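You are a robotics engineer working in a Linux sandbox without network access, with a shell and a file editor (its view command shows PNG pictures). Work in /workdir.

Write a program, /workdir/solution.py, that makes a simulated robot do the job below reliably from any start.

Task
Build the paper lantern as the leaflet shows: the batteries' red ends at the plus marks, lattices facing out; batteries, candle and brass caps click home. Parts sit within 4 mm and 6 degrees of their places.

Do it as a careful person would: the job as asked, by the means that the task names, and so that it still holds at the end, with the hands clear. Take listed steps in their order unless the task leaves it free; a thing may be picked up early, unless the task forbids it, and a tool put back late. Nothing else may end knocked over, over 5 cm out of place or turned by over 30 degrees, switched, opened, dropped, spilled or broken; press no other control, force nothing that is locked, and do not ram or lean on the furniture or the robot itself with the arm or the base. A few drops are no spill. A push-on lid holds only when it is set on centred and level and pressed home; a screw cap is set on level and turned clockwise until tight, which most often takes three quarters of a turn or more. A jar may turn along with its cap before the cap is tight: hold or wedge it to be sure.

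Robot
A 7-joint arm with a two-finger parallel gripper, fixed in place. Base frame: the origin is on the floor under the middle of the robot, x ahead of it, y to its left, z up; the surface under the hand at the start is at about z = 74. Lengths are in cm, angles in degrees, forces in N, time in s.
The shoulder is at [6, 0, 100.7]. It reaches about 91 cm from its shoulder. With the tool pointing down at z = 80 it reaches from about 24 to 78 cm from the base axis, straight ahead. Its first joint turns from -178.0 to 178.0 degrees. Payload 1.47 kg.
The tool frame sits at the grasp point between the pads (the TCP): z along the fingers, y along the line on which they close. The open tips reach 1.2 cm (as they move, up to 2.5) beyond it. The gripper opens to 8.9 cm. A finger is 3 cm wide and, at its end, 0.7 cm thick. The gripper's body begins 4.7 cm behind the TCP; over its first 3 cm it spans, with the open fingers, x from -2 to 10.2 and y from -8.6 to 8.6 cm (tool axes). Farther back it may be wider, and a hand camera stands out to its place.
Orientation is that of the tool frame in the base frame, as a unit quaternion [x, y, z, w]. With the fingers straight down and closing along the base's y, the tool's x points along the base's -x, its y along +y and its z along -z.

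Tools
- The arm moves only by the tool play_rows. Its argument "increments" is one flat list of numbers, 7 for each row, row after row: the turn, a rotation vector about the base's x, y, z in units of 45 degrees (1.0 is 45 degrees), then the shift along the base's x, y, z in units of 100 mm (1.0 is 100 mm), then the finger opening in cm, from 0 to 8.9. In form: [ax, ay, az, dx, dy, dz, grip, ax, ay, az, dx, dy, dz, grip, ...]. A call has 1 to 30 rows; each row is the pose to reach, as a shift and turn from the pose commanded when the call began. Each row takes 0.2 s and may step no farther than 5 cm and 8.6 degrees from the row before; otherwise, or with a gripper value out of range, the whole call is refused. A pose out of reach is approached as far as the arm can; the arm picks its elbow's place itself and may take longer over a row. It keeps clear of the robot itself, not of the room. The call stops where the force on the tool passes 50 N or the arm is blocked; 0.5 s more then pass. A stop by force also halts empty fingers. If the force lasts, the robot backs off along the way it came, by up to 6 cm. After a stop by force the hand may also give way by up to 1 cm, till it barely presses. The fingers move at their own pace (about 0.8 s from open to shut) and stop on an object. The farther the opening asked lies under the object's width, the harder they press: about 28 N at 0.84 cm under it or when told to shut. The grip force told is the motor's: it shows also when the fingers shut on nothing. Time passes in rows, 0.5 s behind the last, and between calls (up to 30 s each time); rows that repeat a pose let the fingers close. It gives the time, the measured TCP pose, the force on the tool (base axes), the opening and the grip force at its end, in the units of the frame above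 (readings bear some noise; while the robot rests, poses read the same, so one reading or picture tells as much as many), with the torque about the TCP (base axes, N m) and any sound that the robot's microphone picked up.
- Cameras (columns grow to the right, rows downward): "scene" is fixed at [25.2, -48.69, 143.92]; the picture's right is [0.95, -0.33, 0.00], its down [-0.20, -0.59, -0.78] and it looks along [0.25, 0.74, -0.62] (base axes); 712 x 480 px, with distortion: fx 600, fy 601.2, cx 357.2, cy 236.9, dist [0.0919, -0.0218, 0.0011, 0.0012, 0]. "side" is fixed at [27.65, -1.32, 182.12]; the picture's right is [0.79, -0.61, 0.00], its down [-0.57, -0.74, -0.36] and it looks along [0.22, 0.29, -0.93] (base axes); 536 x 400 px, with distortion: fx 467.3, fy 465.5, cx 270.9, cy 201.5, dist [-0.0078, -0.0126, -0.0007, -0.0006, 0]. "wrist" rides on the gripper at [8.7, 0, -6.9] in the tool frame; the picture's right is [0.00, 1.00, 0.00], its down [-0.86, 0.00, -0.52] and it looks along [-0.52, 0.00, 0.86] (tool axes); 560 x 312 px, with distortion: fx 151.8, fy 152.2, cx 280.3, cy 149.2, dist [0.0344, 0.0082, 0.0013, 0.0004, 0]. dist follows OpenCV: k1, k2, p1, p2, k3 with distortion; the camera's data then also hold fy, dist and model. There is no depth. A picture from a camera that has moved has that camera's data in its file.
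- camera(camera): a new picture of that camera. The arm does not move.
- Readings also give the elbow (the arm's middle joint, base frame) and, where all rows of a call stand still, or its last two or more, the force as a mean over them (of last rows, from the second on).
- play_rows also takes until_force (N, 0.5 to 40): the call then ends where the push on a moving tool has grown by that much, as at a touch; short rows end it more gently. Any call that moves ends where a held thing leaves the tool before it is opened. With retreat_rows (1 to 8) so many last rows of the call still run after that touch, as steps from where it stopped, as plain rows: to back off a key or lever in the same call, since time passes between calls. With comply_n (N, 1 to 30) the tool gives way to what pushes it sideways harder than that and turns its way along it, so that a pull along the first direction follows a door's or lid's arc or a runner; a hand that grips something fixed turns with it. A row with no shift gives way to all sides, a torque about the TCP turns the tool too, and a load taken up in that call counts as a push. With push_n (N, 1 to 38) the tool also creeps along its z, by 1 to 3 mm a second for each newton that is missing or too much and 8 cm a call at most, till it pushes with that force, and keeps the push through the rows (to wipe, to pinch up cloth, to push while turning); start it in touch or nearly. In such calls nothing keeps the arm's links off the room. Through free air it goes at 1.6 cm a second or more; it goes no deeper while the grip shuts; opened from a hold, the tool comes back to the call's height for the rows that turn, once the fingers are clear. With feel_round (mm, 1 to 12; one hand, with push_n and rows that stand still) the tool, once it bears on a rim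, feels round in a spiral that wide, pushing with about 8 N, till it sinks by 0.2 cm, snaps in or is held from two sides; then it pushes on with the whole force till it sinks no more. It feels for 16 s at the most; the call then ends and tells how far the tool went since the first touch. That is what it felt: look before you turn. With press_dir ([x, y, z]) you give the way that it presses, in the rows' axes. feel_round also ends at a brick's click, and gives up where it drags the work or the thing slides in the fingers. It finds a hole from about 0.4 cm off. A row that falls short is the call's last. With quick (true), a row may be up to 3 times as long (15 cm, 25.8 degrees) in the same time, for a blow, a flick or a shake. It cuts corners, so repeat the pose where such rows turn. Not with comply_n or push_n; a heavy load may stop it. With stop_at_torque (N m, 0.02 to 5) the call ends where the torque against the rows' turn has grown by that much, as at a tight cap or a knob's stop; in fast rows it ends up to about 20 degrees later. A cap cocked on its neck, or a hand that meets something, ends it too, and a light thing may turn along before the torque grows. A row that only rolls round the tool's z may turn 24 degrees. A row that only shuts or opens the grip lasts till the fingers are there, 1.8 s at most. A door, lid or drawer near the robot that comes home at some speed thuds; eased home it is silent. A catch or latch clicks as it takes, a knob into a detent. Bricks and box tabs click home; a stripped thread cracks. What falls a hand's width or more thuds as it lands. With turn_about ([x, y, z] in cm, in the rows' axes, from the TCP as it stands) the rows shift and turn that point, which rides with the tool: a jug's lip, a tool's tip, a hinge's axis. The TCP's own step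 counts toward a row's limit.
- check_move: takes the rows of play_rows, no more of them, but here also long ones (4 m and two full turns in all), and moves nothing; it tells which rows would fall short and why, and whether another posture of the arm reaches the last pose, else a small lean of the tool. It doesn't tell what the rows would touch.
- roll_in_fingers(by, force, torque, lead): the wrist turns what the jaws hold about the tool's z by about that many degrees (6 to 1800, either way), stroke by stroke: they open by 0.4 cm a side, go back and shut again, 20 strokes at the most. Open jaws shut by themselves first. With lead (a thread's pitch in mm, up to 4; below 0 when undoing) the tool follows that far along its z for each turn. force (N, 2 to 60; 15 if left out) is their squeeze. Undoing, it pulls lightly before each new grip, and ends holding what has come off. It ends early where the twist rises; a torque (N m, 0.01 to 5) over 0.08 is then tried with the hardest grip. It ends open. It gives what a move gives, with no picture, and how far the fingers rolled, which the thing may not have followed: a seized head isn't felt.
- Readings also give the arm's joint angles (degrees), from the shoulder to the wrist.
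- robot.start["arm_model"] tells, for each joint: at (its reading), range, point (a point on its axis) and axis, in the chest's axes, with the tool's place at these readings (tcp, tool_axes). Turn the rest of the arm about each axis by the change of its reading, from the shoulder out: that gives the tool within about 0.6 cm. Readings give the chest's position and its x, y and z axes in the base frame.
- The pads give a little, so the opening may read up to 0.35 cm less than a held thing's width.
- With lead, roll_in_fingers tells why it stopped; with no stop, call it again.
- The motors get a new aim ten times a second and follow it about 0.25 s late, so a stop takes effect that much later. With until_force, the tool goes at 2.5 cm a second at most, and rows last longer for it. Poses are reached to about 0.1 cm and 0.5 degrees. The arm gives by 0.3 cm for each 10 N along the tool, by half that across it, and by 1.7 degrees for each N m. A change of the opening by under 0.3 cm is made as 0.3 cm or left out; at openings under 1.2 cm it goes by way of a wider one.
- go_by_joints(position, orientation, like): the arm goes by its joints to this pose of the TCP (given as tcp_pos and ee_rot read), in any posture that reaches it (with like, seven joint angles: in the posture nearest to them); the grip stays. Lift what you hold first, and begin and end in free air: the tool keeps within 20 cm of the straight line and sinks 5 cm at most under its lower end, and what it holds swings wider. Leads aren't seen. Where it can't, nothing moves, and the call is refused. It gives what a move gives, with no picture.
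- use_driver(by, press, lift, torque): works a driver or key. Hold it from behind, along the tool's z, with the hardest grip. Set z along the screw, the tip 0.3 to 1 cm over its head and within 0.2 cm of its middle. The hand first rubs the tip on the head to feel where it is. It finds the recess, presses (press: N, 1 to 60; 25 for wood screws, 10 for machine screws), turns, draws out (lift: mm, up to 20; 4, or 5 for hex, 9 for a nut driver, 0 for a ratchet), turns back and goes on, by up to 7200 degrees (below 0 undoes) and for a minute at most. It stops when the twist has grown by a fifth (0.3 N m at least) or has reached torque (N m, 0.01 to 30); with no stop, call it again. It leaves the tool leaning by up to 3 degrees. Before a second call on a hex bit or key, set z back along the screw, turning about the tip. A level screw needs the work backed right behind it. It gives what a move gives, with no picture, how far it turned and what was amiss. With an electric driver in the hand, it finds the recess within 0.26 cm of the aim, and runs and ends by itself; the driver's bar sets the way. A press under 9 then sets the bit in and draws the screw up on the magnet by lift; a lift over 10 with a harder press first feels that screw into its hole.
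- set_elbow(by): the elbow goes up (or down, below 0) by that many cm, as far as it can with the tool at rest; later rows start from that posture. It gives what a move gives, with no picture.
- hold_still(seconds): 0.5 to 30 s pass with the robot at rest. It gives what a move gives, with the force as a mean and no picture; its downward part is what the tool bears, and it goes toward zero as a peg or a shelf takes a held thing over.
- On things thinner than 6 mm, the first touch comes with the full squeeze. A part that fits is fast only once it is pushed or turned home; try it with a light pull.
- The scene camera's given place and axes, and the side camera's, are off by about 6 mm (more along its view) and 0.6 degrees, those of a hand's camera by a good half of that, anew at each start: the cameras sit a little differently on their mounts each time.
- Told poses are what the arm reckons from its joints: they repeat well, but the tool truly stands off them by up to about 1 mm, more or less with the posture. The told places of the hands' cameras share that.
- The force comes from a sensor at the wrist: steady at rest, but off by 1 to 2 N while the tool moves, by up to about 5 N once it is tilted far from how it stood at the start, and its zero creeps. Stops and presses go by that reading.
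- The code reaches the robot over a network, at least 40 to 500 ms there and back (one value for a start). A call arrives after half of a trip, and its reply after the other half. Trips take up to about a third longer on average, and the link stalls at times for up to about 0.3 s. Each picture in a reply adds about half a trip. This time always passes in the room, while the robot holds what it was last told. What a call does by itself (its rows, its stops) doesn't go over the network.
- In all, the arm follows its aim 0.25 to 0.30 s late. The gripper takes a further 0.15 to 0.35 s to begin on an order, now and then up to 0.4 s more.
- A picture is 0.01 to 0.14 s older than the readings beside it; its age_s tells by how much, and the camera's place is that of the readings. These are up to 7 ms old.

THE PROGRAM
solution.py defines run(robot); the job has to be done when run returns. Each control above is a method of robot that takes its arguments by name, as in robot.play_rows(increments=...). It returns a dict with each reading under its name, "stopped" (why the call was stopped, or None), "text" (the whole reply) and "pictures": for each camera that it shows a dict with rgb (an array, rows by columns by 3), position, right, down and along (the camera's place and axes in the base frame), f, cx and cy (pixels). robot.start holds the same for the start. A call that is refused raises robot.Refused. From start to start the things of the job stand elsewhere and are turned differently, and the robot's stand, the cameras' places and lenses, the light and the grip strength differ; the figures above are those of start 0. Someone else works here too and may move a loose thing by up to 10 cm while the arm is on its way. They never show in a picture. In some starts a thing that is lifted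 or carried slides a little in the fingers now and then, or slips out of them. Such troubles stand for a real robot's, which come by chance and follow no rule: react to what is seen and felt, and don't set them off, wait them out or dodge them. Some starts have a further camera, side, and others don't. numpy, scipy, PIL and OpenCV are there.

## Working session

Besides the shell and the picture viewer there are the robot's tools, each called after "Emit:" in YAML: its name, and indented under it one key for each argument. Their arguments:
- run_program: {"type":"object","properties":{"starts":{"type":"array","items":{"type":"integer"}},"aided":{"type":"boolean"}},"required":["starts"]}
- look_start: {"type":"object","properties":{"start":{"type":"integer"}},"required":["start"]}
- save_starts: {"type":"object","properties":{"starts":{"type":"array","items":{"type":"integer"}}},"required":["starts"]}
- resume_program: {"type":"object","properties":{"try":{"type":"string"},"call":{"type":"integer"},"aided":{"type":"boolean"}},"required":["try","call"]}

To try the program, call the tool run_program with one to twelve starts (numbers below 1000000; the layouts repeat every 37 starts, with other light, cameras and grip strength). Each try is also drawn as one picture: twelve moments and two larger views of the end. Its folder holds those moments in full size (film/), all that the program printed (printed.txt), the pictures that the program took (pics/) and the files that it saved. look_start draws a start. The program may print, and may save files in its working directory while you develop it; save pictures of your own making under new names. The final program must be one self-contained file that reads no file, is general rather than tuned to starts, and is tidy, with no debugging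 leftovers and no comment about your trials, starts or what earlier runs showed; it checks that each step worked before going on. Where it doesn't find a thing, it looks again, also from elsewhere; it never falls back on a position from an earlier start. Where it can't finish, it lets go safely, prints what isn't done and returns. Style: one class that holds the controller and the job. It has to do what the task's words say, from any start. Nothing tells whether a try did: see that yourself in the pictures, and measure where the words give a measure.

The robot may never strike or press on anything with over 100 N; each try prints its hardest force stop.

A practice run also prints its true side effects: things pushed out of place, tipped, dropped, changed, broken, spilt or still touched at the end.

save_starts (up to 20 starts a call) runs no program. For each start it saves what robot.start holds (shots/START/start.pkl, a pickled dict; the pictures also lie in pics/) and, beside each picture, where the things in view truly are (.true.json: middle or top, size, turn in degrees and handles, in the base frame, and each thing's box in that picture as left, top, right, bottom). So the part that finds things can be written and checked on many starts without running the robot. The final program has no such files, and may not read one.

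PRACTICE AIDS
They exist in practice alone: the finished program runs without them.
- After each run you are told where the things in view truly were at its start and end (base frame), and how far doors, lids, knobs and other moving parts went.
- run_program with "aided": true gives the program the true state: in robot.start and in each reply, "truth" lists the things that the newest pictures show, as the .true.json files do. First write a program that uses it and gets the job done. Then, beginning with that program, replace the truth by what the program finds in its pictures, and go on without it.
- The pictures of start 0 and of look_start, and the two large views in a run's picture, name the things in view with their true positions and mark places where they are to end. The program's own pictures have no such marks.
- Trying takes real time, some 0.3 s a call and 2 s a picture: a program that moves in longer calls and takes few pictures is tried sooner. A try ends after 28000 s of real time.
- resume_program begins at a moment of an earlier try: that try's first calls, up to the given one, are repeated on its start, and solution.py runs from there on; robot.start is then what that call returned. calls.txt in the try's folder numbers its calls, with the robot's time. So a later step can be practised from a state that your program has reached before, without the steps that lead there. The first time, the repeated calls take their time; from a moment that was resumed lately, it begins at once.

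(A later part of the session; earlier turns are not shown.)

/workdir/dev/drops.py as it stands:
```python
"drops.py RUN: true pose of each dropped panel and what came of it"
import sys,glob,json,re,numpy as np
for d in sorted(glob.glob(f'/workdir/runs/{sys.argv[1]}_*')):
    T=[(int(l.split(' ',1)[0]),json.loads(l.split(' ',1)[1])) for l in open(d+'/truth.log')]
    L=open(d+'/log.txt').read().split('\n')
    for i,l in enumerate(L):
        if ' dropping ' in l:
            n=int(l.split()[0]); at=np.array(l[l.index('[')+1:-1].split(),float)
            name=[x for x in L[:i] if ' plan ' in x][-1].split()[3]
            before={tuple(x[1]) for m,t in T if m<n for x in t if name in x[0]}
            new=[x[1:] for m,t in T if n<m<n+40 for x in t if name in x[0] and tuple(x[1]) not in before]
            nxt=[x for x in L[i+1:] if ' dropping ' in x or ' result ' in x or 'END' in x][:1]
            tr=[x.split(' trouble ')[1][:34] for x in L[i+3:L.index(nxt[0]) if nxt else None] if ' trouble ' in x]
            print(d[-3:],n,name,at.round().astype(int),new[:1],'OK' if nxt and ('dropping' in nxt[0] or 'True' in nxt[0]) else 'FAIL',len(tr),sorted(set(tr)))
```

```bash
cd /workdir && cat src/e_plan.py
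```

```text
# ---------------------------------------------------------------- reach and room

SHOULDER = np.array([6, 0, 100.7])
UPPER_ARM, FOREARM, WRIST_OFFSET, WRIST_RADIUS, HAND_LENGTH = 29.8, 35.1, 7.6, 7.0, 24.7


def dot(a, b):
    return (a * b).sum(-1)


def reach_to(points):
    """How far points are from the arm's axis."""
    return np.linalg.norm((points - SHOULDER)[..., :2], axis=-1)


def tilt_of(T):
    """How far the fingers are from pointing straight down."""
    return np.degrees(np.arccos(np.clip(-T[..., 2, 2], -1, 1)))


def wrist_of(T):
    """Where the forearm ends, counted from the shoulder."""
    along = T[..., :3, 2]
    out = T[..., :3, 3] - HAND_LENGTH * along - SHOULDER
    return out - WRIST_OFFSET * unit(out - dot(out, along)[..., None] * along)


def strain(T):
    """How awkward tool poses are for the arm with its elbow up and its wrist bent down; infinite if it can't."""
    along, wrist = T[..., :3, 2], wrist_of(T)
    span, level = np.linalg.norm(wrist, axis=-1), np.hypot(wrist[..., 0], wrist[..., 1])
    bend = np.arccos(np.clip((FOREARM ** 2 + span ** 2 - UPPER_ARM ** 2) / (2 * FOREARM * span), -1, 1))
    dip = (np.arctan2(-wrist[..., 2], level) + bend + np.radians(12.75))[..., None]
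    radial = unit(wrist * (1, 1, 0))
    forearm = np.cos(dip) * radial - np.sin(dip) * Z
    hinge = unit(np.cross(forearm, along))
    twist, flex, roll = (np.degrees(np.arccos(np.clip(dot(a, b), -1, 1)))
                         for a, b in ((hinge, np.cross(Z, radial)), (forearm, along), (-hinge, T[..., :3, 1])))
    cost = roll / 250 + ramp(roll, 120, 160) + ramp(span, 60, 64) + ramp(flex, 30, 14) + 1.5 * ramp(twist, 45, 85)
    possible = (span < 64) & (level > 14) & (flex > 14) & (flex < 160) & (twist < 85) & (roll < 160)
    return np.where(possible, cost, np.inf)


def lean_cost(tilt):
    """The price of working with the fingers that far from upright."""
    return np.where(tilt < 62, tilt / 30 + 2 * ramp(tilt, 42, 62), np.inf)


def to_polar(T):
    """Azimuth, radius and height about the arm's axis, the fingers' swing (two numbers) and their twist."""
    offset = T[:3, 3] - SHOULDER
    local = turn(Z, -bearing(offset)) @ T
    swing = unit(np.cross(-Z, local[:3, 2])) * tilt_of(T)
    upright = nudge(np.r_[0, 0, 0, -swing]) @ local
    return np.r_[bearing(offset), np.hypot(*offset[:2]), T[2, 3], swing[:2], bearing(upright[:3, 0])]


def from_polar(p):
    swung = nudge(np.r_[p[1], 0, p[2], p[3], p[4], 0]) @ hand_pose((0, 0, 0), p[5])
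    return shift(*SHOULDER[:2]) @ turn(Z, p[0]) @ swung


def polar_leg(a, b, step=4.0, turn_step=7.5):
    """The poses after a, up to b, on the way round the arm's axis."""
    d = b - a
    length = np.linalg.norm([np.radians(d[0]) * max(a[1], b[1]), d[1], d[2]])
    angle = np.hypot(abs(d[0] + d[5]) + abs(d[0]) * tilt_of(from_polar(b)) / 60, np.hypot(d[3], d[4]))
    count = int(max(length / step, angle / turn_step)) + 1
    return [from_polar(a + d * k / count) for k in range(1, count + 1)]


def straight_leg(A, B, step, turn_step=7.5):
    length, angle = apart(A, B)
    count = int(max(length / step, angle / turn_step)) + 1
    return [blend(A, B, k / count) for k in range(1, count + 1)]


def raised(p, height):
    """A polar pose taken up to a height and drawn in as far as the arm's reach asks."""
    q = np.r_[p[:2], max(p[2], height), p[3:]]
    for inward in np.arange(0, 30, 1.5):
        trial = q - (0, inward, 0, 0, 0, 0)
        if np.isfinite(strain(from_polar(trial * (1, 1, 1, 1, 1, 0)))):
            return trial
    return q


def room_of(things, slack=0.0):
    """The things as obstacles: points on their edges, and their larger solids. slack narrows the hand's berth."""
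    points, bodies = [np.zeros((1, 3))], []
    for item in things:
        for body in getattr(item.model, "room", item.model.solids):
            points.append(apply(item.pose, body.skin))
            if body.radius > 1.4:
                bodies.append(placed(item.pose, body))
    return SimpleNamespace(points=np.vstack(points), bodies=bodies, slack=slack)


def hand_load(opening, model=None, grip=None):
    """What moves with the tool, as solids, their place on the tool and the extra berth that they need."""
    solids = hand_solids(opening)
    load = [(solids[:4], np.eye(4), 0.0), (solids[4:] + HAND_CAMERA, np.eye(4), 0.4)]
    return load + ([(model.solids, grip, 0.0)] if model is not None else [])


def gap(T, load, room, enough=2.0):
    """About how far the load at a tool pose stays from the table and the obstacles."""
    least = enough
    if tilt_of(T) > 25:
        least = min(least, np.linalg.norm(room.points - SHOULDER - wrist_of(T), axis=1).min() - WRIST_RADIUS)
    for solids, place, berth in load:
        frame, berth = T @ place, berth - room.slack
        skin = apply(frame, np.vstack([body.skin for body in solids]))
        low, high = skin.min(0) - least - berth, skin.max(0) + least + berth
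        least = min(least, skin[:, 2].min() - TABLE - berth)
        points = apply(inverse(frame), room.points[((room.points > low) & (room.points < high)).all(1)])
        for body in solids if len(points) else ():
            near = points[dot(points - body.middle, points - body.middle) < (body.radius + least + berth) ** 2]
            if len(near):
                least = min(least, -depth_in(body, near).max() - berth)
        for body in room.bodies:
            if (body.middle > low - body.radius).all() and (body.middle < high + body.radius).all():
                least = min(least, -depth_in(body, skin).max() - berth)
        if least < 0:
            break
    return least


def route(start, goal, load, room):
    """Rows between two polar poses, over whatever stands between them; None if there is no way."""
    ends = np.array([gap(from_polar(p), load, room) - 0.1 for p in (start, goal)])
    for berth, at_ends in ((1.2, np.minimum(ends, 1.0)), (0.6, np.minimum(ends, 0.1))):
        for height in np.r_[0, np.arange(min(start[2], goal[2]) + 3, 122, 3)]:
            vias = [start, raised(start, height), raised(goal, height), goal]
            legs = [(a, b, need) for a, b, need in zip(vias, vias[1:], (at_ends[0], berth, at_ends[1]))
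                    if np.abs(a - b).max() > 1e-3]
            if all(gap(T, load, room) >= need for a, b, need in legs for T in polar_leg(a, b, 2.0)):
                return [T for a, b, _ in legs for T in polar_leg(a, b) + [from_polar(b)]] or [from_polar(goal)]
    return None


# Heading and pitch of the hand, and how far to the side the camera looks.
OUTLOOKS = spots(range(-135, 136, 15), (-15, 0, 15, 30, 45, 60), (0, -25, 25))
OUTLOOK_TURNS = np.array([hand_pose((0, 0, 0), heading, pitch) for heading, pitch, _ in OUTLOOKS])
OUTLOOK_SIGHTS = np.array([SIGHT * np.cos(a) + Y * np.sin(a) for a in np.radians(OUTLOOKS[:, 2])])


def vantage(point, distance, current, load, things, twist=None, earlier=()):
    """A tool pose from which the camera has a good look at a point, from another side than the earlier views."""
    room = room_of(things)
    screens = [(item.model.solids, item.pose) for item in things
               if np.linalg.norm(middle_of(item) - point) > 2 and item.model.radius > 4]
    turns = turn(Z, bearing(point - SHOULDER)) @ OUTLOOK_TURNS
    sights = np.einsum("nij,nj->ni", turns[:, :3, :3], OUTLOOK_SIGHTS)
    costs = np.abs(OUTLOOKS[:, 1]) / 50 + np.abs(OUTLOOKS[:, 2]) / 150 + ramp(sights[:, 2], -0.75, -0.5)
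    if twist is None:
        costs += np.arccos(np.clip((np.einsum("nij,ij->n", turns[:, :3, :3], current[:3, :3]) - 1) / 2, -1, 1)) / 2.5
    else:
        costs += np.abs(OUTLOOKS[:, 0] - twist) / 30
    for view in earlier:
        alike = sights @ unit(point - view.told[:3, 3])
        costs += 2.5 * ramp(alike, 0.74, 0.97) + 3 * ramp(alike, 0.97, 0.995)
    extras = np.array([0, 3, 7, 12, 18])
    poses = np.repeat(turns[:, None], len(extras), 1)
    eyes = point - (distance + extras)[:, None] * sights[:, None]
    poses[..., :3, 3] = eyes - (turns[:, :3, :3] @ CAMERA_PLACE)[:, None]
    costs, poses, best = (costs[:, None] + extras / 6 + strain(poses)).ravel(), poses.reshape(-1, 4, 4), (np.inf, None)
    for k in np.argsort(costs)[:600]:
        if costs[k] < best[0] and gap(poses[k], load, room) > 1.5:
            hidden = hidden_from(apply(poses[k], CAMERA_PLACE), point + spots([-1, 1], [-1, 1], [0.5]), screens).mean()
            best = min(best, (costs[k] + 3 * hidden, poses[k]), key=lambda choice: choice[0])
    return best[1]


# ---------------------------------------------------------------- grasps

# The least clearance, how much the fingers open to let go, and the height at which a part waits over its place.
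LEAST_GAP, RELEASE, HOVER = 0.1, 0.7, 3.0
# Where on the pads a part may be held: aside from their middle, and short of the best depth.
PAD_PLACES = np.array([(aside, short) for aside in (0, -0.6, 0.6, -1.1, 1.1, -1.9, 1.9, -3, 3)
                       for short in (0, 0.15, 0.35, 0.6, 0.8, 1.4)])


def hand_axes(item, manner):
    """The turns of the tool, in a thing's frame, in which it may be taken in this manner."""
    up = item.pose[2, :3]
    standing = manner.axes is None and abs(up[2]) > 0.85
    if manner.axes is None:
        first = 0 if standing else bearing(np.cross(up, Z))
        slants = {manner.slant, -manner.slant}
        axes = [(turn(Z, first + angle) @ turn(Y, slant))[:3, 0]
                for slant in slants for angle in range(0, 360, 45 if slant else 15)]
    else:
        axes = [side * axis for axis in manner.axes for side in (1, -1)]
    for axis in axes:
        start = unit(up - (up @ axis) * axis) if manner.slant or abs(axis[2]) > 0.9 else unit(Z - axis[2] * axis)
        for pitch in np.arange(0, 360, 7.5 if abs(up @ axis) < 0.72 else 360):
            along = -turn(axis, pitch)[:3, :3] @ start
            if up @ along < (-0.8 if standing else -0.42) and abs(up @ axis) < 0.72:
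                yield np.c_[np.cross(axis, along), axis, along]


def has_fallen(item):
    return item.model in PANELS and item.pose[2, 2] < 0.95


def scoops(item):
    """Grasps, with their manners, that take a fallen panel by an edge or a corner, the fingers slanted to it."""
    face, up = spots(np.arange(-5.45, 5.5, 10.9 / 44), [0], np.arange(0, 11.9, 11.8 / 48)), item.pose[2, :3]
    for pitch, aside, lap in spots(range(-60, 61, 15), np.arange(-6, 6.1), (0.9, 1.4, 2, 2.8)):
        frame = shift(z=5.9) @ turn(Y, pitch + 180) @ shift(aside)
        strip = apply(inverse(frame), face)
        strip = strip[np.abs(strip[:, 0]) < 1.5]
        if len(strip):
            frame = frame @ shift(z=strip[:, 2].min() + lap / 2)
            contacts = face[(np.abs(apply(inverse(frame), face)) < (1.5, 1, lap / 2)).all(1)]
            for slant in range(0, 41, 8) if len(contacts) > 25 else ():
                T = frame @ turn(X, slant * np.sign(up @ frame[:3, 1]))
                width, cost = 1.1 + lap * np.sin(np.radians(slant)), 1 + slant / 15 + 100 / len(contacts)
                manner = way([Y], width, frame[:3, 3], 0, contacts, 0, cost, thinnest=0.6)
                T = T @ shift(0, 0.25 * np.sign(up @ T[:3, 1]), lap / 2 - tip_reach(width))
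                fingers = np.vstack([body.corners for body in hand_solids(width)[:2]])
                if up @ T[:3, 2] < -0.47 and apply(item.pose @ T, fingers)[:, 2].min() > TABLE + 0.35:
                    yield from ((T @ turn(Z, roll), manner) for roll in (0, 180))


def distrust(item, tools):
    """The price of tool poses like those at which the thing has given trouble."""
    distances = [np.linalg.norm((tools - T)[..., :3, :] * (8, 8, 8, 1), axis=(-2, -1)) for T in item.shunned]
    return sum(3 * ramp(distance, 6, 2) for distance in distances)


def placing_cost(item, tools, rise):
    """The price of letting a thing go at these tool poses and rising from there."""
    return np.maximum(strain(tools), strain(moved(tools, rise * Z))) + distrust(item, tools)


def pick_options(item, held=None):
    """The grasps that the arm can reach: tool poses in the thing's frame, their manners and their costs."""
    if held:
        return inverse(held.grip)[None], [held.manner], np.zeros(1)
    floor = max(TABLE, apply(item.pose, item.model.corners)[:, 2].min() - 0.4)
    grasps, manners, costs = [], [], []
    for manner in WAYS[item.model.name]:
        tip = tip_reach(manner.width)
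        fingers = np.vstack([body.corners for body in hand_solids(manner.width)[:2]])
        aside, short = PAD_PLACES[PAD_PLACES[:, 1] < manner.depth + 0.25].T
        on_pad = np.c_[aside, 0 * aside, tip - manner.depth + short]
        for R in hand_axes(item, manner):
            contacts = ((manner.contacts - manner.anchor) @ R)[None] + on_pad[:, None]
            behind = tip - contacts[..., 2]
            touching = ((np.abs(contacts[..., 0]) < 1.36) & (behind > 0.17) & (behind < 3)).sum(1)
            places = manner.anchor - on_pad @ R.T
            lowest = apply(item.pose, places)[:, 2] + (fingers @ (item.pose[2, :3] @ R)).min()
            for k in np.flatnonzero((touching >= manner.least) & (lowest > floor + LEAST_GAP)):
                grasps.append(pose(R, places[k]))
                manners.append(manner)
                costs.append(manner.cost + 0.45 * abs(aside[k]) + 1.5 * short[k] + manner.least / touching[k])
    for grasp, manner in scoops(item) if has_fallen(item) else ():
        grasps.append(grasp)
        manners.append(manner)
        costs.append(manner.cost)
    grasps = np.array(grasps).reshape(-1, 4, 4)
    tools = item.pose @ grasps
    strains = [strain(T) for T in (tools, tools @ shift(z=-6), moved(tools, (lift_of(item) + 1.5) * Z))]
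    costs = costs + lean_cost(tilt_of(tools)) + np.max(strains, axis=0) + distrust(item, tools)
    keep = np.flatnonzero(np.isfinite(costs))
    return grasps[keep], [manners[k] for k in keep], costs[keep]


def lift_of(item):
    return 7 if has_fallen(item) else LIFT.get(item.model.name, 2.2)


def standoff(item, tool):
    """The pose from which the open fingers go straight to a grasp."""
    top = apply(inverse(tool) @ item.pose, item.model.corners)[:, 2].min()
    return tool @ shift(z=-np.clip(3.7 - top, 3, 7))


def straightened(grip, manner):
    """How a part lies in the tool's frame once the pads have closed on it."""
    if manner.slant:
        return grip
    closing = grip[1, :3]
    axes = [unit(closing * (1, 1, 0))] if manner.axes is None else [s * axis for axis in manner.axes for s in (1, -1)]
    axis = grip[:3, :3] @ max(axes, key=lambda other: other @ closing)
    anchor = apply(grip, manner.anchor)
    return shift(anchor[0], 0, anchor[2]) @ turn(np.cross(axis, Y), angle_between(axis, Y)) @ shift(*-anchor) @ grip


def least_gap(poses, room):
    least = 0.6
    for T, opening in poses:
        if least >= LEAST_GAP:
            least = min(least, gap(T, hand_load(opening), room, least))
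    return least


def pick_gap(item, tool, width, room):
    """The room that the hand has for a pick, and how far it should open."""
    closed = least_gap([(tool, width), (moved(tool, lift_of(item) * Z), width)], room)
    if closed < LEAST_GAP or gap(tool, [(HAND_BODY + HAND_CAMERA, np.eye(4), 0)], room_of([item])) < LEAST_GAP:
        return 0, width
    before = standoff(item, tool)
    for opening in (width + 1.8, width + 1.2, width + 0.7):
        least = min(closed, least_gap([(blend(tool, before, share), opening) for share in (0, 0.4, 1)], room))
        if least >= min(closed, 0.3) - 0.03:
            break
    return least, opening


def place_gap(tool, width, rise, room):
    leaving = [(moved(tool, share * rise * Z), width + RELEASE) for share in (0, 0.5, 1)]
    return least_gap([(tool, width)] + leaving, room)


def cheapest(item, grasps, manners, totals, placing, room, held):
    """Goes through a table of costs (grasp by goal) and yields the plans that have room, the best first.

    placing(g, k) gives the rest of a plan, or None. A tight pick costs more with each failure.
    """
    picks, waiting = {}, []
    order = np.argsort(totals, axis=None)[:np.isfinite(totals).sum()]
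    for g, k in zip(*np.unravel_index(order[:20000], totals.shape)):
        while waiting and waiting[0].cost <= totals[g, k] + 0.15:
            yield waiting.pop(0)
        if g not in picks:
            picks[g] = (1, None) if held else pick_gap(item, item.pose @ grasps[g], manners[g].width, room)
        plan = placing(g, k) if picks[g][0] >= LEAST_GAP else None
        if plan is not None:
            plan.grasp, plan.manner, plan.opening = grasps[g], manners[g], picks[g][1]
            tight = np.maximum(0, 0.25 - np.array([picks[g][0], plan.gap]))
            plan.cost = totals[g, k] + tight @ (3 * max(1, item.failures) ** 2, 3)
            waiting = sorted(waiting + [plan], key=lambda other: other.cost)
    yield from waiting


def seat_plans(item, seats, plinth, room, held=None):
    """Plans that take a thing straight to one of the seats; posts fill the far seats first."""
    grasps, manners, costs = pick_options(item, held)
    exact = [k for k in np.argsort(costs) if not manners[k].cost][:2000]
    grasps, manners, costs = grasps[exact], [manners[k] for k in exact], costs[exact]
    goals = [(seat, seat.pose @ turn(Z, k * 360 / item.model.twins)) for seat in seats for k in range(item.model.twins)]
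    places = np.array([plinth.pose @ T for _, T in goals])[None] @ grasps[:, None]
    rise, gaps = seats[0].entry + HOVER, {}
    totals, upright = np.full(places.shape[:2], np.inf), tilt_of(places) < 55
    tools = places[upright]
    totals[upright] = 2 * lean_cost(tilt_of(tools)) + placing_cost(item, tools, rise)
    reach = np.array([reach_to(apply(plinth.pose, T[:3, 3])) for _, T in goals])
    totals += 0.15 * (reach.max() - reach) * (item.model is POST)

    def placing(g, k):
        key = tuple(np.round(places[g, k, :3].ravel(), 2))
        if key not in gaps:
            gaps[key] = place_gap(places[g, k], manners[g].width, rise, room) if len(gaps) < 1500 else 0
        if gaps[key] >= LEAST_GAP:
            return SimpleNamespace(place=places[g, k], rise=rise, gap=gaps[key], seat=goals[k][0], goal=goals[k][1])

    return cheapest(item, grasps, manners, totals + costs[:, None], placing, room, held)


def free_spots(item, things, table):
    """Level places on the table or a mat with room round them for the thing, the handiest first."""
    others = [other for other in things if other is not item]
    points = np.vstack([apply(other.pose, body.skin) for other in others
                        for body in getattr(other.model, "room", other.model.solids)])
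    tree, tall = cKDTree(points[:, :2]), cKDTree(points[points[:, 2] > 80, :2])
    grid = spots(np.arange(0, 75, 2), np.arange(-60, 75, 2), [0])
    grid[:, 2] = ground_height(grid, [other for other in others if is_mat(other)])
    radius = reach_to(grid)
    inland = np.array([cv2.pointPolygonTest(table, tuple(p), True) - 1 for p in grid[:, :2]])
    clear = np.minimum(tree.query(grid[:, :2])[0], inland) * (inland > item.model.radius)
    for other in others:
        for body in getattr(other.model, "room", other.model.solids[:0 if is_mat(other) else None]):
            clear[depth_in(body, apply(inverse(other.pose), grid + 0.5 * Z)) > 0] = -1
    cost = (np.abs(radius - 45) / 10 - np.minimum(clear - item.model.radius, 4) / 2
            - np.minimum(tall.query(grid[:, :2])[0], 16) / 8 - np.minimum(inland, 15) / 10
            + np.linalg.norm(grid - middle_of(item), axis=1) / 25)
    usable = (clear > min(item.model.radius, 3) + 0.8) & (radius > 30) & (radius < 66)
    chosen = []
    for k in np.argsort(cost):
        if usable[k] and all(np.linalg.norm(grid[k] - spot) > 5 for spot in chosen):
            chosen.append(grid[k])
    return np.array(chosen[:10]).reshape(-1, 3)


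def spot_plans(item, up, places, room, held=None):
    """Plans that set a thing down at one of the places, with this axis of it up.

    Without an axis it is laid on its side, its top away from the robot.
    """
    grasps, manners, costs = pick_options(item, held)
    model, on_side = item.model, up is None
    ups = unit(-grasps[:, :3, 2] * (1, 1, 0)) if on_side else np.tile(up, (len(grasps), 1))
    tilts = np.degrees(np.arccos(np.clip(-dot(ups, grasps[:, :3, 2]), -1, 1)))
    most = RIGHTS_ITSELF.get(model.name, 0) if on_side or not up[0] else 0
    leans = np.minimum(np.array([0, 0.5, 1]) * most, tilts[:, None])
    totals = costs[:, None] + 1.2 * lean_cost(tilts[:, None] - leans) + leans / 30
    stands = np.array([flat(*place, heading) for place in places for heading in range(0, 360, 30)]).reshape(-1, 4, 4)
    dislike, outward = np.arange(len(stands)) // 12 * 0.15, unit((stands[:, :3, 3] - SHOULDER) * (1, 1, 0))
    dislike += 1.5 * on_side * ramp(reach_to(stands[:, :3, 3]), 52, 66)
    taken = cKDTree(room.points[:, :2])

    def placing(g, k):
        u = grasps[g, :3, :3].T @ ups[g]
        hinge = unit(np.cross(u, -Z) + 1e-6 * Y)
        tool = hand_pose((0, 0, 0), 0) @ turn(hinge, tilts[g] - leans[g, k])
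        part = tool @ inverse(grasps[g])
        tool = moved(tool, -np.r_[apply(part, model.middle)[:2], apply(part, model.corners)[:, 2].min()])
        short = LEAST_GAP - gap(moved(tool, TABLE * Z), hand_load(manners[g].width + RELEASE), room_of([]))
        if short > (0.7 if held else 0):
            return None
        tool = moved(tool, (short + 0.02) * (short > 0) * Z)
        lie = tool @ turn(hinge, leans[g, k]) @ inverse(grasps[g])
        lies = stands @ moved(lie, -np.r_[apply(lie, model.middle)[:2], apply(lie, model.corners)[:, 2].min()])
        cost = placing_cost(item, stands @ tool, HOVER) + dislike
        cost -= dot(lies[:, :3, 2], outward) * (on_side and model is not BATTERY)
        free = (s for s in np.argsort(cost)[:np.isfinite(cost).sum()]
                if taken.query(apply(lies[s], model.points[::4])[:, :2])[0].min() > 0.8)
        for s in itertools.islice(free, 20):
            left = place_gap(stands[s] @ tool, manners[g].width, HOVER, room)
            if left >= LEAST_GAP:
                dislike[s] += 1
                dislike[s // 12 * 12:][:12] += 0.8
                return SimpleNamespace(place=stands[s] @ tool, rise=HOVER, gap=left, seat=None, goal=lies[s])

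    return cheapest(item, grasps, manners, totals, placing, room, held)


def best_plan(item, seats, plinth, things, table, held=None, slack=0.0):
    """The best plan for a part: straight to a seat, or else to a place where it can be taken better.

    Without seats, any free place will do. A fallen post is first stood up, to show which way its grooves face.
    """
    model, room = item.model, room_of([other for other in things if other is not item], slack)
    fallen = model is POST and (held.origin if held else item.pose)[2, 2] < 0.9
    direct = next(seat_plans(item, seats, plinth, room, held), None) if seats and not fallen else None
    racked = model is POST and item.carrier is not None and bool(seats)
    if direct is not None and (racked or direct.cost < 6 + 3 * item.moves):
        return direct
    places = free_spots(item, things, table)

    def outlook(plan, up):
        """What it will cost to go on from where a plan leaves the part."""
        there, wanted, halfway = thing(model, plan.goal), seats[0].pose[2, :3], up is None or bool(up[0])
        after = next(seat_plans(there, seats, plinth, room), None) if up is not None or model is not POST else None
        if after or model is BATTERY:
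            return after.cost if after else 30
        onward = [wanted] if halfway else [X, -X] if up @ wanted < 0 else []
        after = next((plan for axis in onward for plan in spot_plans(there, axis, places, room)), None)
        return 16 - 8 * halfway + after.cost if after else 30 + halfway

    choices = [(direct.cost, direct)] if direct else []
    for up in RESTS.get(model.name, [Z]):
        laid_down = up is None and model is not BATTERY
        for plan in itertools.islice(spot_plans(item, up, places, room, held), 12 if seats else 1):
            ahead = outlook(plan, up) if seats else 0
            if ahead < 30 or item.moves < 5 and not racked:
                choices.append((1 + 0.3 * plan.cost + ahead + 3 * item.moves * laid_down, plan))
            if ahead < 4 + 11 * laid_down:
                break
        if choices and min(cost for cost, _ in choices) < 7:
            break
    return min(choices, key=lambda choice: choice[0])[1] if choices else None
```

```bash
cd /workdir && cat src/c_fit.py && cat dev/t54.py && python dev/drops.py 034
```

```text
# ---------------------------------------------------------------- pictures

# How much redder and yellower than grey the table top is.
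TABLE_HUE = np.array([0.27, 0.37])


def ramp(value, none, full):
    return np.clip((value - none) / (full - none), 0, 1)


def tones(rgb):
    """Redness, yellowness and lightness of each pixel, and of a sample of the bright ones clear of the fingers."""
    log = np.log(cv2.GaussianBlur(np.float32(rgb)[..., :3], (0, 0), 0.7) + 8)
    every = np.dstack([log[..., 0] - log[..., 1], log[..., 1] - log[..., 2], log.mean(2)])
    upper = every[:len(every) * 55 // 100:2, ::2].reshape(-1, 3)
    return every, upper[upper[:, 2] > np.percentile(upper[:, 2], 90) - 0.6]


def colour_cast(rgb):
    """The redness and yellowness of grey, from a wide view that shows mostly grey things and the table top."""
    hues, cast = tones(rgb)[1][:, :2], np.array([0.18, 0.23])
    for _ in range(3):
        cast = np.median(hues - np.outer((hues - cast).sum(1) > TABLE_HUE.sum() / 2, TABLE_HUE), axis=0)
    return cast


def materials(rgb, cast):
    """How much each pixel looks like each material, whatever the light and the camera's cast."""
    every, bright = tones(rgb)
    tint = (bright[:, :2] - cast).sum(1)
    grey, board = bright[tint < 0.21], bright[tint > 0.39]
    white = np.clip(np.median(grey[:, :2], axis=0), cast - 0.05, cast + 0.05) if len(grey) > 300 else cast
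    level = np.median((board if len(board) > 300 else bright)[:, 2])
    red, yellow, light = np.float32(every - (*white, level)).transpose(2, 0, 1)
    tint, woody = red + yellow, red - 0.75 * yellow - 0.06 * light
    return dict(
        grey=ramp(tint, 0.38, 0.22) * ramp(light, -1.2, -0.8), pale=ramp(tint, 0.38, 0.22) * ramp(light, -0.4, -0.2),
        table=ramp(tint, 0.3, 0.4) * ramp(woody, 0.1, 0.06) * ramp(light, -0.6, -0.4),
        wood=ramp(woody, 0.05, 0.1) * ramp(woody, 0.5, 0.4) * ramp(red, 0.1, 0.2),
        timber=ramp(red, 0.1, 0.25) * ramp(light, 0.1, -0.2),
        red=ramp(red - yellow, 0.3, 0.5), pink=ramp(red - yellow, 0.22, 0.45),
        dark=ramp(tint, 0.15, 0) * ramp(light, 0, -0.2),
        brass=ramp(yellow - red, 0.2, 0.4), flame=ramp(yellow - red, 0.08, 0.2) * ramp(yellow, 0.15, 0.3),
        cream=ramp(yellow, 0.02, 0.06) * ramp(yellow, 0.26, 0.18) * ramp(red, 0.15, 0.09) * ramp(light, 0, 0.3))


def make_view(picture, tool, opening, cast):
    """A picture of the hand's camera, with all that is needed to measure in it."""
    axes = np.c_[picture["right"], picture["down"], picture["along"]]
    rgb = np.asarray(picture["rgb"])[..., :3].astype(np.float32)
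    return SimpleNamespace(
        smooth=cv2.GaussianBlur(rgb, (0, 0), 0.5), tool=tool, opening=opening,
        materials={name: np.uint8(255 * share) for name, share in materials(rgb, cast).items()},
        told=pose(Rotation.from_matrix(axes).as_matrix(), picture["position"]), fix=np.eye(4),
        focal=np.array([picture["f"], picture.get("fy", picture["f"])], float),
        centre=np.array([picture["cx"], picture["cy"]], float),
        dist=np.array(picture.get("dist", np.zeros(5)), float), size=np.array(rgb.shape[1::-1]))


def camera_of(view):
    return view.told @ view.fix


def to_pixels(view, local):
    """Pixels of points given in the camera's frame; points out of sight go far outside."""
    depth = np.maximum(local[..., 2], 1e-3)
    x, y = local[..., 0] / depth, local[..., 1] / depth
    k1, k2, p1, p2, k3 = view.dist
    r2 = x * x + y * y
    limit = 1.5 * ((view.size / 2 / view.focal) ** 2).sum()
    near = np.minimum(r2, limit)
    gain = 1 + near * (k1 + near * (k2 + near * k3))
    inside = r2 < limit
    u = x * gain + inside * (2 * p1 * x * y + p2 * (r2 + 2 * x * x))
    v = y * gain + inside * (p1 * (r2 + 2 * y * y) + 2 * p2 * x * y)
    return np.clip(np.stack([u, v], -1) * view.focal + view.centre, -3000, 3000)


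def project(view, points):
    return to_pixels(view, apply(inverse(camera_of(view)), points))


def in_frame(view, pixels, margin=2):
    return ((pixels > margin) & (pixels < view.size - 1 - margin)).all(-1)


def sample(image, pixels):
    grid = np.ascontiguousarray(pixels, np.float32)
    table = grid.reshape(-1, grid.shape[-2], 2)
    values = cv2.remap(image, table, None, cv2.INTER_LINEAR, borderMode=cv2.BORDER_REPLICATE)
    return values.reshape(grid.shape[:-1] + image.shape[2:])


def hidden_from(eye, points, screens):
    """Which points lie behind any of the screens, given as (solids, pose)."""
    hidden = np.zeros(len(points), bool)
    ends = points + 0.25 * unit(eye - points)
    for solids, T in screens:
        back = inverse(T)
        hidden |= blocked(solids, apply(back, eye), apply(back, ends), 0.06)
    return hidden


def screens_for(view, model, T, others):
    """The hand and those of the other things that may stand between the camera and a model."""
    eye = camera_of(view)[:3, 3]
    to = apply(T, model.middle) - eye
    screens = [(hand_solids(view.opening), view.tool)]
    for other in others:
        at = apply(other.pose, other.model.middle) - eye
        share = np.clip(at @ to / (to @ to), 0, 1)
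        if np.linalg.norm(at - share * to) < other.model.radius + model.radius:
            screens.append((other.model.solids, other.pose))
    return screens


def visible_edges(view, model, T, others=()):
    """The numbers of the model's edge points that the view should show."""
    camera = camera_of(view)[:3, 3]
    eye = apply(inverse(T), camera)
    look = unit(eye - model.points)
    f1, f2 = (look * model.n1).sum(1), (look * model.n2).sum(1)
    shown = np.flatnonzero((f1 * f2 < 0) | (model.sharp & (f1 > 0.08) & (f2 > 0.08)))
    shown = shown[in_frame(view, project(view, apply(T, model.points[shown])), 4)]
    if len(shown):
        shown = shown[~blocked(model.solids, eye, model.points[shown] + 0.05 * look[shown], -0.01)]
        shown = shown[~hidden_from(camera, apply(T, model.points[shown]), screens_for(view, model, T, others))]
    return shown


CONTRAST = np.array([[0.3, 0.5, 0.2], [0.9, -0.9, 0], [0.3, 0.4, -0.7]], np.float32).T


def edge_search(view, pixels, along, reach):
    """Offsets across each expected edge to the likeliest real edge, and that edge's strength."""
    across = along[:, ::-1] * (1, -1)
    offsets = np.arange(-np.ceil(reach) - 1, np.ceil(reach) + 1.01, 0.5)
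    line = pixels[:, None] + offsets[None, :, None] * across[:, None]
    profile = sum(sample(view.smooth, line + k * along[:, None]) for k in (-1, 0, 1)) / 3
    profile = 6 * profile / np.sqrt(profile.mean(1, keepdims=True) + 15) @ CONTRAST
    slope = np.linalg.norm(profile[:, 2:] - profile[:, :-2], axis=2)
    before, at, after = slope[:, :-2], slope[:, 1:-1], slope[:, 2:]
    offsets = offsets[2:-2]
    merit = ((at >= before) & (at > after)) * at / (at + 4) * np.exp(-0.5 * (offsets / (0.7 * reach)) ** 2)
    rows, best = np.arange(len(pixels)), merit.argmax(1)
    before, at, after = before[rows, best], at[rows, best], after[rows, best]
    fine = 0.25 * (before - after) / np.minimum(before - 2 * at + after, -1e-6)
    return offsets[best] + np.clip(fine, -0.25, 0.25), np.where(merit[rows, best] > 0, at, 0), across


def edge_terms(view, model, T, shown, pivot, reach):
    """Per edge point: its miss in pixels, its length, its clearness and how part and camera move it."""
    to_camera = inverse(camera_of(view))
    world = apply(T, model.points[shown])
    local = apply(to_camera, world)
    around = to_pixels(view, local[:, None] + 0.01 * np.eye(4, 3))
    pixels, lens = around[:, 3], (around[:, :3] - around[:, 3:]) / 0.01
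    step = np.einsum("nji,nj->ni", lens, model.steps[shown] @ (to_camera @ T)[:3, :3].T)
    miss, strength, across = edge_search(view, pixels, unit(step), reach)
    pull = np.einsum("ni,nji->nj", across, lens)
    own = pull @ (to_camera @ pivot)[:3, :3]
    slopes = np.c_[own, np.radians(np.cross(apply(inverse(pivot), world), own)),
                   -pull, -np.radians(np.cross(local, pull))]
    return miss, np.minimum(np.linalg.norm(step, axis=1), 5), strength ** 2 / (strength ** 2 + 9), slopes


def fit(model, T, views, spread, others=(), reaches=(6, 4, 3, 2, 1.5, 1.5), pivot=None, camera_spread=None):
    """Moves a model until its edges lie on those in the views.

    spread says how far the pose may be off along and about the axes of the pivot.
    With camera_spread, the correction of the views' common camera is found too.
    """
    free = 6 if camera_spread is None else 12
    prior = np.diag(1 / np.r_[spread, camera_spread if free == 12 else []] ** 2)
    pivot = T if pivot is None else pivot
    on_pivot, total, chosen = inverse(pivot) @ T, np.zeros(free), None
    for count, reach in enumerate(reaches):
        if count % 3 == 0:
            chosen = [(view, visible_edges(view, model, T, others)) for view in views]
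            chosen = [(view, shown) for view, shown in chosen if len(shown)]
        if not chosen:
            return SimpleNamespace(model=model, pose=T, score=0.0, seen=0.0)
        miss, length, clear, J = map(np.concatenate, zip(
            *(edge_terms(view, model, T, shown, pivot, reach) for view, shown in chosen)))
        J, change = J[:, :free], np.zeros(free)
        for _ in range(4):
            weight = length * clear / (1 + ((miss - J @ change) / (0.3 * reach)) ** 2) ** 2 / reach ** 2
            normal = J.T @ (weight[:, None] * J) + prior
            change = np.linalg.solve(normal, J.T @ (weight * miss) - prior @ total)
        total += change
        pivot = pivot @ nudge(change[:6])
        T = pivot @ on_pivot
        if free == 12:
            fix = views[0].fix @ nudge(change[6:])
            for view in views:
                view.fix = fix
    agree = clear * np.exp(-0.5 * ((miss - J @ change) / 0.6) ** 2)
    return SimpleNamespace(model=model, pose=T, score=(length * agree).sum() / length.sum(), seen=length.sum())


def colour_match(model, T, views, others=()):
    """How well the views show the model's colours at this pose, from 0 to 1."""
    colours = model.face if model in PANELS and abs(T[2, 2]) < 0.95 else model.colours
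    points = apply(T, np.vstack([group for _, group in colours]))
    owner = np.repeat(np.arange(len(colours)), [len(group) for _, group in colours])
    total, weight = np.full(len(colours), 0.004), np.full(len(colours), 0.01)
    for view in views:
        eye, pixels = camera_of(view)[:3, 3], project(view, points)
        shown = in_frame(view, pixels) & ~hidden_from(eye, points, screens_for(view, model, T, others))
        trust = shown * (20 / np.linalg.norm(points - eye, axis=1)) ** 2
        for k, (material, _) in enumerate(colours):
            total[k] += trust[owner == k] @ sample(view.materials[material], pixels[owner == k]) / 255
            weight[k] += trust[owner == k].sum()
    return (total / weight).mean()
"offline: search for dropped panels in the pictures taken after each drop"
exec(open('/workdir/dev/t16.py').read())
import json,os
ims=[]
for d in sorted(glob.glob(f'/workdir/runs/{sys.argv[1]}_*')):
    run=d.split('/')[-1]; T=[(int(l.split(' ',1)[0]),json.loads(l.split(' ',1)[1])) for l in open(d+'/truth.log')]
    L=open(d+'/log.txt').read().split('\n')
    for i,l in enumerate(L):
        if ' dropping ' not in l: continue
        n=int(l.split()[0]); name=[x for x in L[:i] if ' plan ' in x][-1].split()[3]
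        if len(sys.argv)>2 and f'{run[-2:]}:{n}' not in sys.argv[2:]: continue
        before={tuple(x[1]) for m,t in T if m<n for x in t if name in x[0]}
        new=[x[1:] for m,t in T if n<m<n+40 for x in t if name in x[0] and tuple(x[1]) not in before]
        if not new or not os.path.exists(f'{d}/ck_{n}.pkl'): continue
        b=ck(run,n); item=[t for t in b.things if t.lost and t.model.name.startswith(name)][-1]; oth=b.screens()
        views=[]
        for m,t in T:
            if n<m<n+16:
                p=_pic(f'{d}/mine/{m:03d}_wrist'); v=make_view(p,np.eye(4),3,np.median(b.casts,0)); v.tool=v.told@inverse(b.camera); v.fix=b.fix; views.append(v)
        views=views[:5]
        if not views: continue
        t0=time.time(); r=search(item.model,views,oth,b.table,middle_of(item),22,1)
        if r: r=faced_right(r[0],oth)
        print(run[-2:],n,name,len(views),new[0],r and f's{r.score:.2f} c{r.colour:.2f} err{middle_of(r)-new[0][0]} tilt{angle_between(r.pose[:3,2],Z):.0f} {np.array(getattr(r,"bars",[]))*10}',f'{time.time()-t0:.0f}s',flush=True)
        v=max(views,key=lambda v:unit(new[0][0]-v.told[:3,3])@v.told[:3,2]/np.linalg.norm(new[0][0]-v.told[:3,3])**.3); c=project(v,np.array([new[0][0]]))[0]; lo=np.clip(c-(65,65),0,(430,182)).astype(int)
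        im=draw(v,[(item.model,r.pose if r else item.pose)],2.2,oth,box=(*lo,*(lo+130))); cv2.putText(im,f'{run[-2:]}:{n}',(3,16),0,.55,(255,255,255),2); ims.append(im)
save('t1',tile(ims,5))
t83 106 cream [20 63 92] [[[19.6, 62.6, 80.7], -43.0, 8]] FAIL 2 ['a cream panel was not found again']
t83 227 cream [15 58 99] [[[14.9, 57.7, 80.7], -43.0, 5]] FAIL 2 ['a cream panel was not found again']
t83 342 red [ 30  53 103] [[[30.5, 53.1, 80.7], -43.0, 0]] FAIL 4 ['there is no way for the hand']
t83 361 red [ 33  39 103] [[[48.6, 34.5, 79.4], 73.0, 90]] FAIL 3 ['a red panel was not found again', 'the arm did not get where it was s']
t84 109 cream [ 53  20 103] [[[49.5, 9.5, 79.3], 63.0, 127]] FAIL 2 ['a cream panel was not found again']
t84 212 cream [ 46  37 118] [] FAIL 4 ['there is no way for the hand']
t85 113 cream [ 51  44 103] [[[51.1, 44.4, 80.7], -90.0, 0]] OK 0 []
t85 128 cream [ 51  44 103] [[[51.9, 43.9, 81.5], -91.0, 13]] FAIL 4 ['there is no way for the hand']
t85 163 cream [ 44  44 106] [[[43.7, 44.1, 80.7], -89.0, 4]] FAIL 2 ['a cream panel was not found again']
t85 277 red [ 52  19 103] [[[57.8, 13.2, 76.1], -23.0, 77]] FAIL 2 ['there is no way to take a red pane']
t85 305 red [ 44  30 100] [[[44.7, 29.8, 80.7], -89.0, 4]] FAIL 2 ['a red panel was not found again']
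t86 118 cream [ 39  51 105] [[[38.8, 51.4, 75.8], -146.0, 77]] FAIL 4 ['there is no way for the hand']
t87 109 cream [ 19  66 103] [] FAIL 4 ['there is no way for the hand']
t88 151 cream [ 53  29 103] [[[48.9, 17.9, 77.0], 44.0, 90]] FAIL 2 ['a cream panel was not found again']
t88 265 cream [ 46  44 106] [[[47.3, 38.4, 82.5], -108.0, 65]] FAIL 4 ['there is no way for the hand']
t88 281 red [ 46  26 106] [[[45.6, 36.5, 80.1], 1.0, 90]] FAIL 4 ['there is no way for the hand']
```

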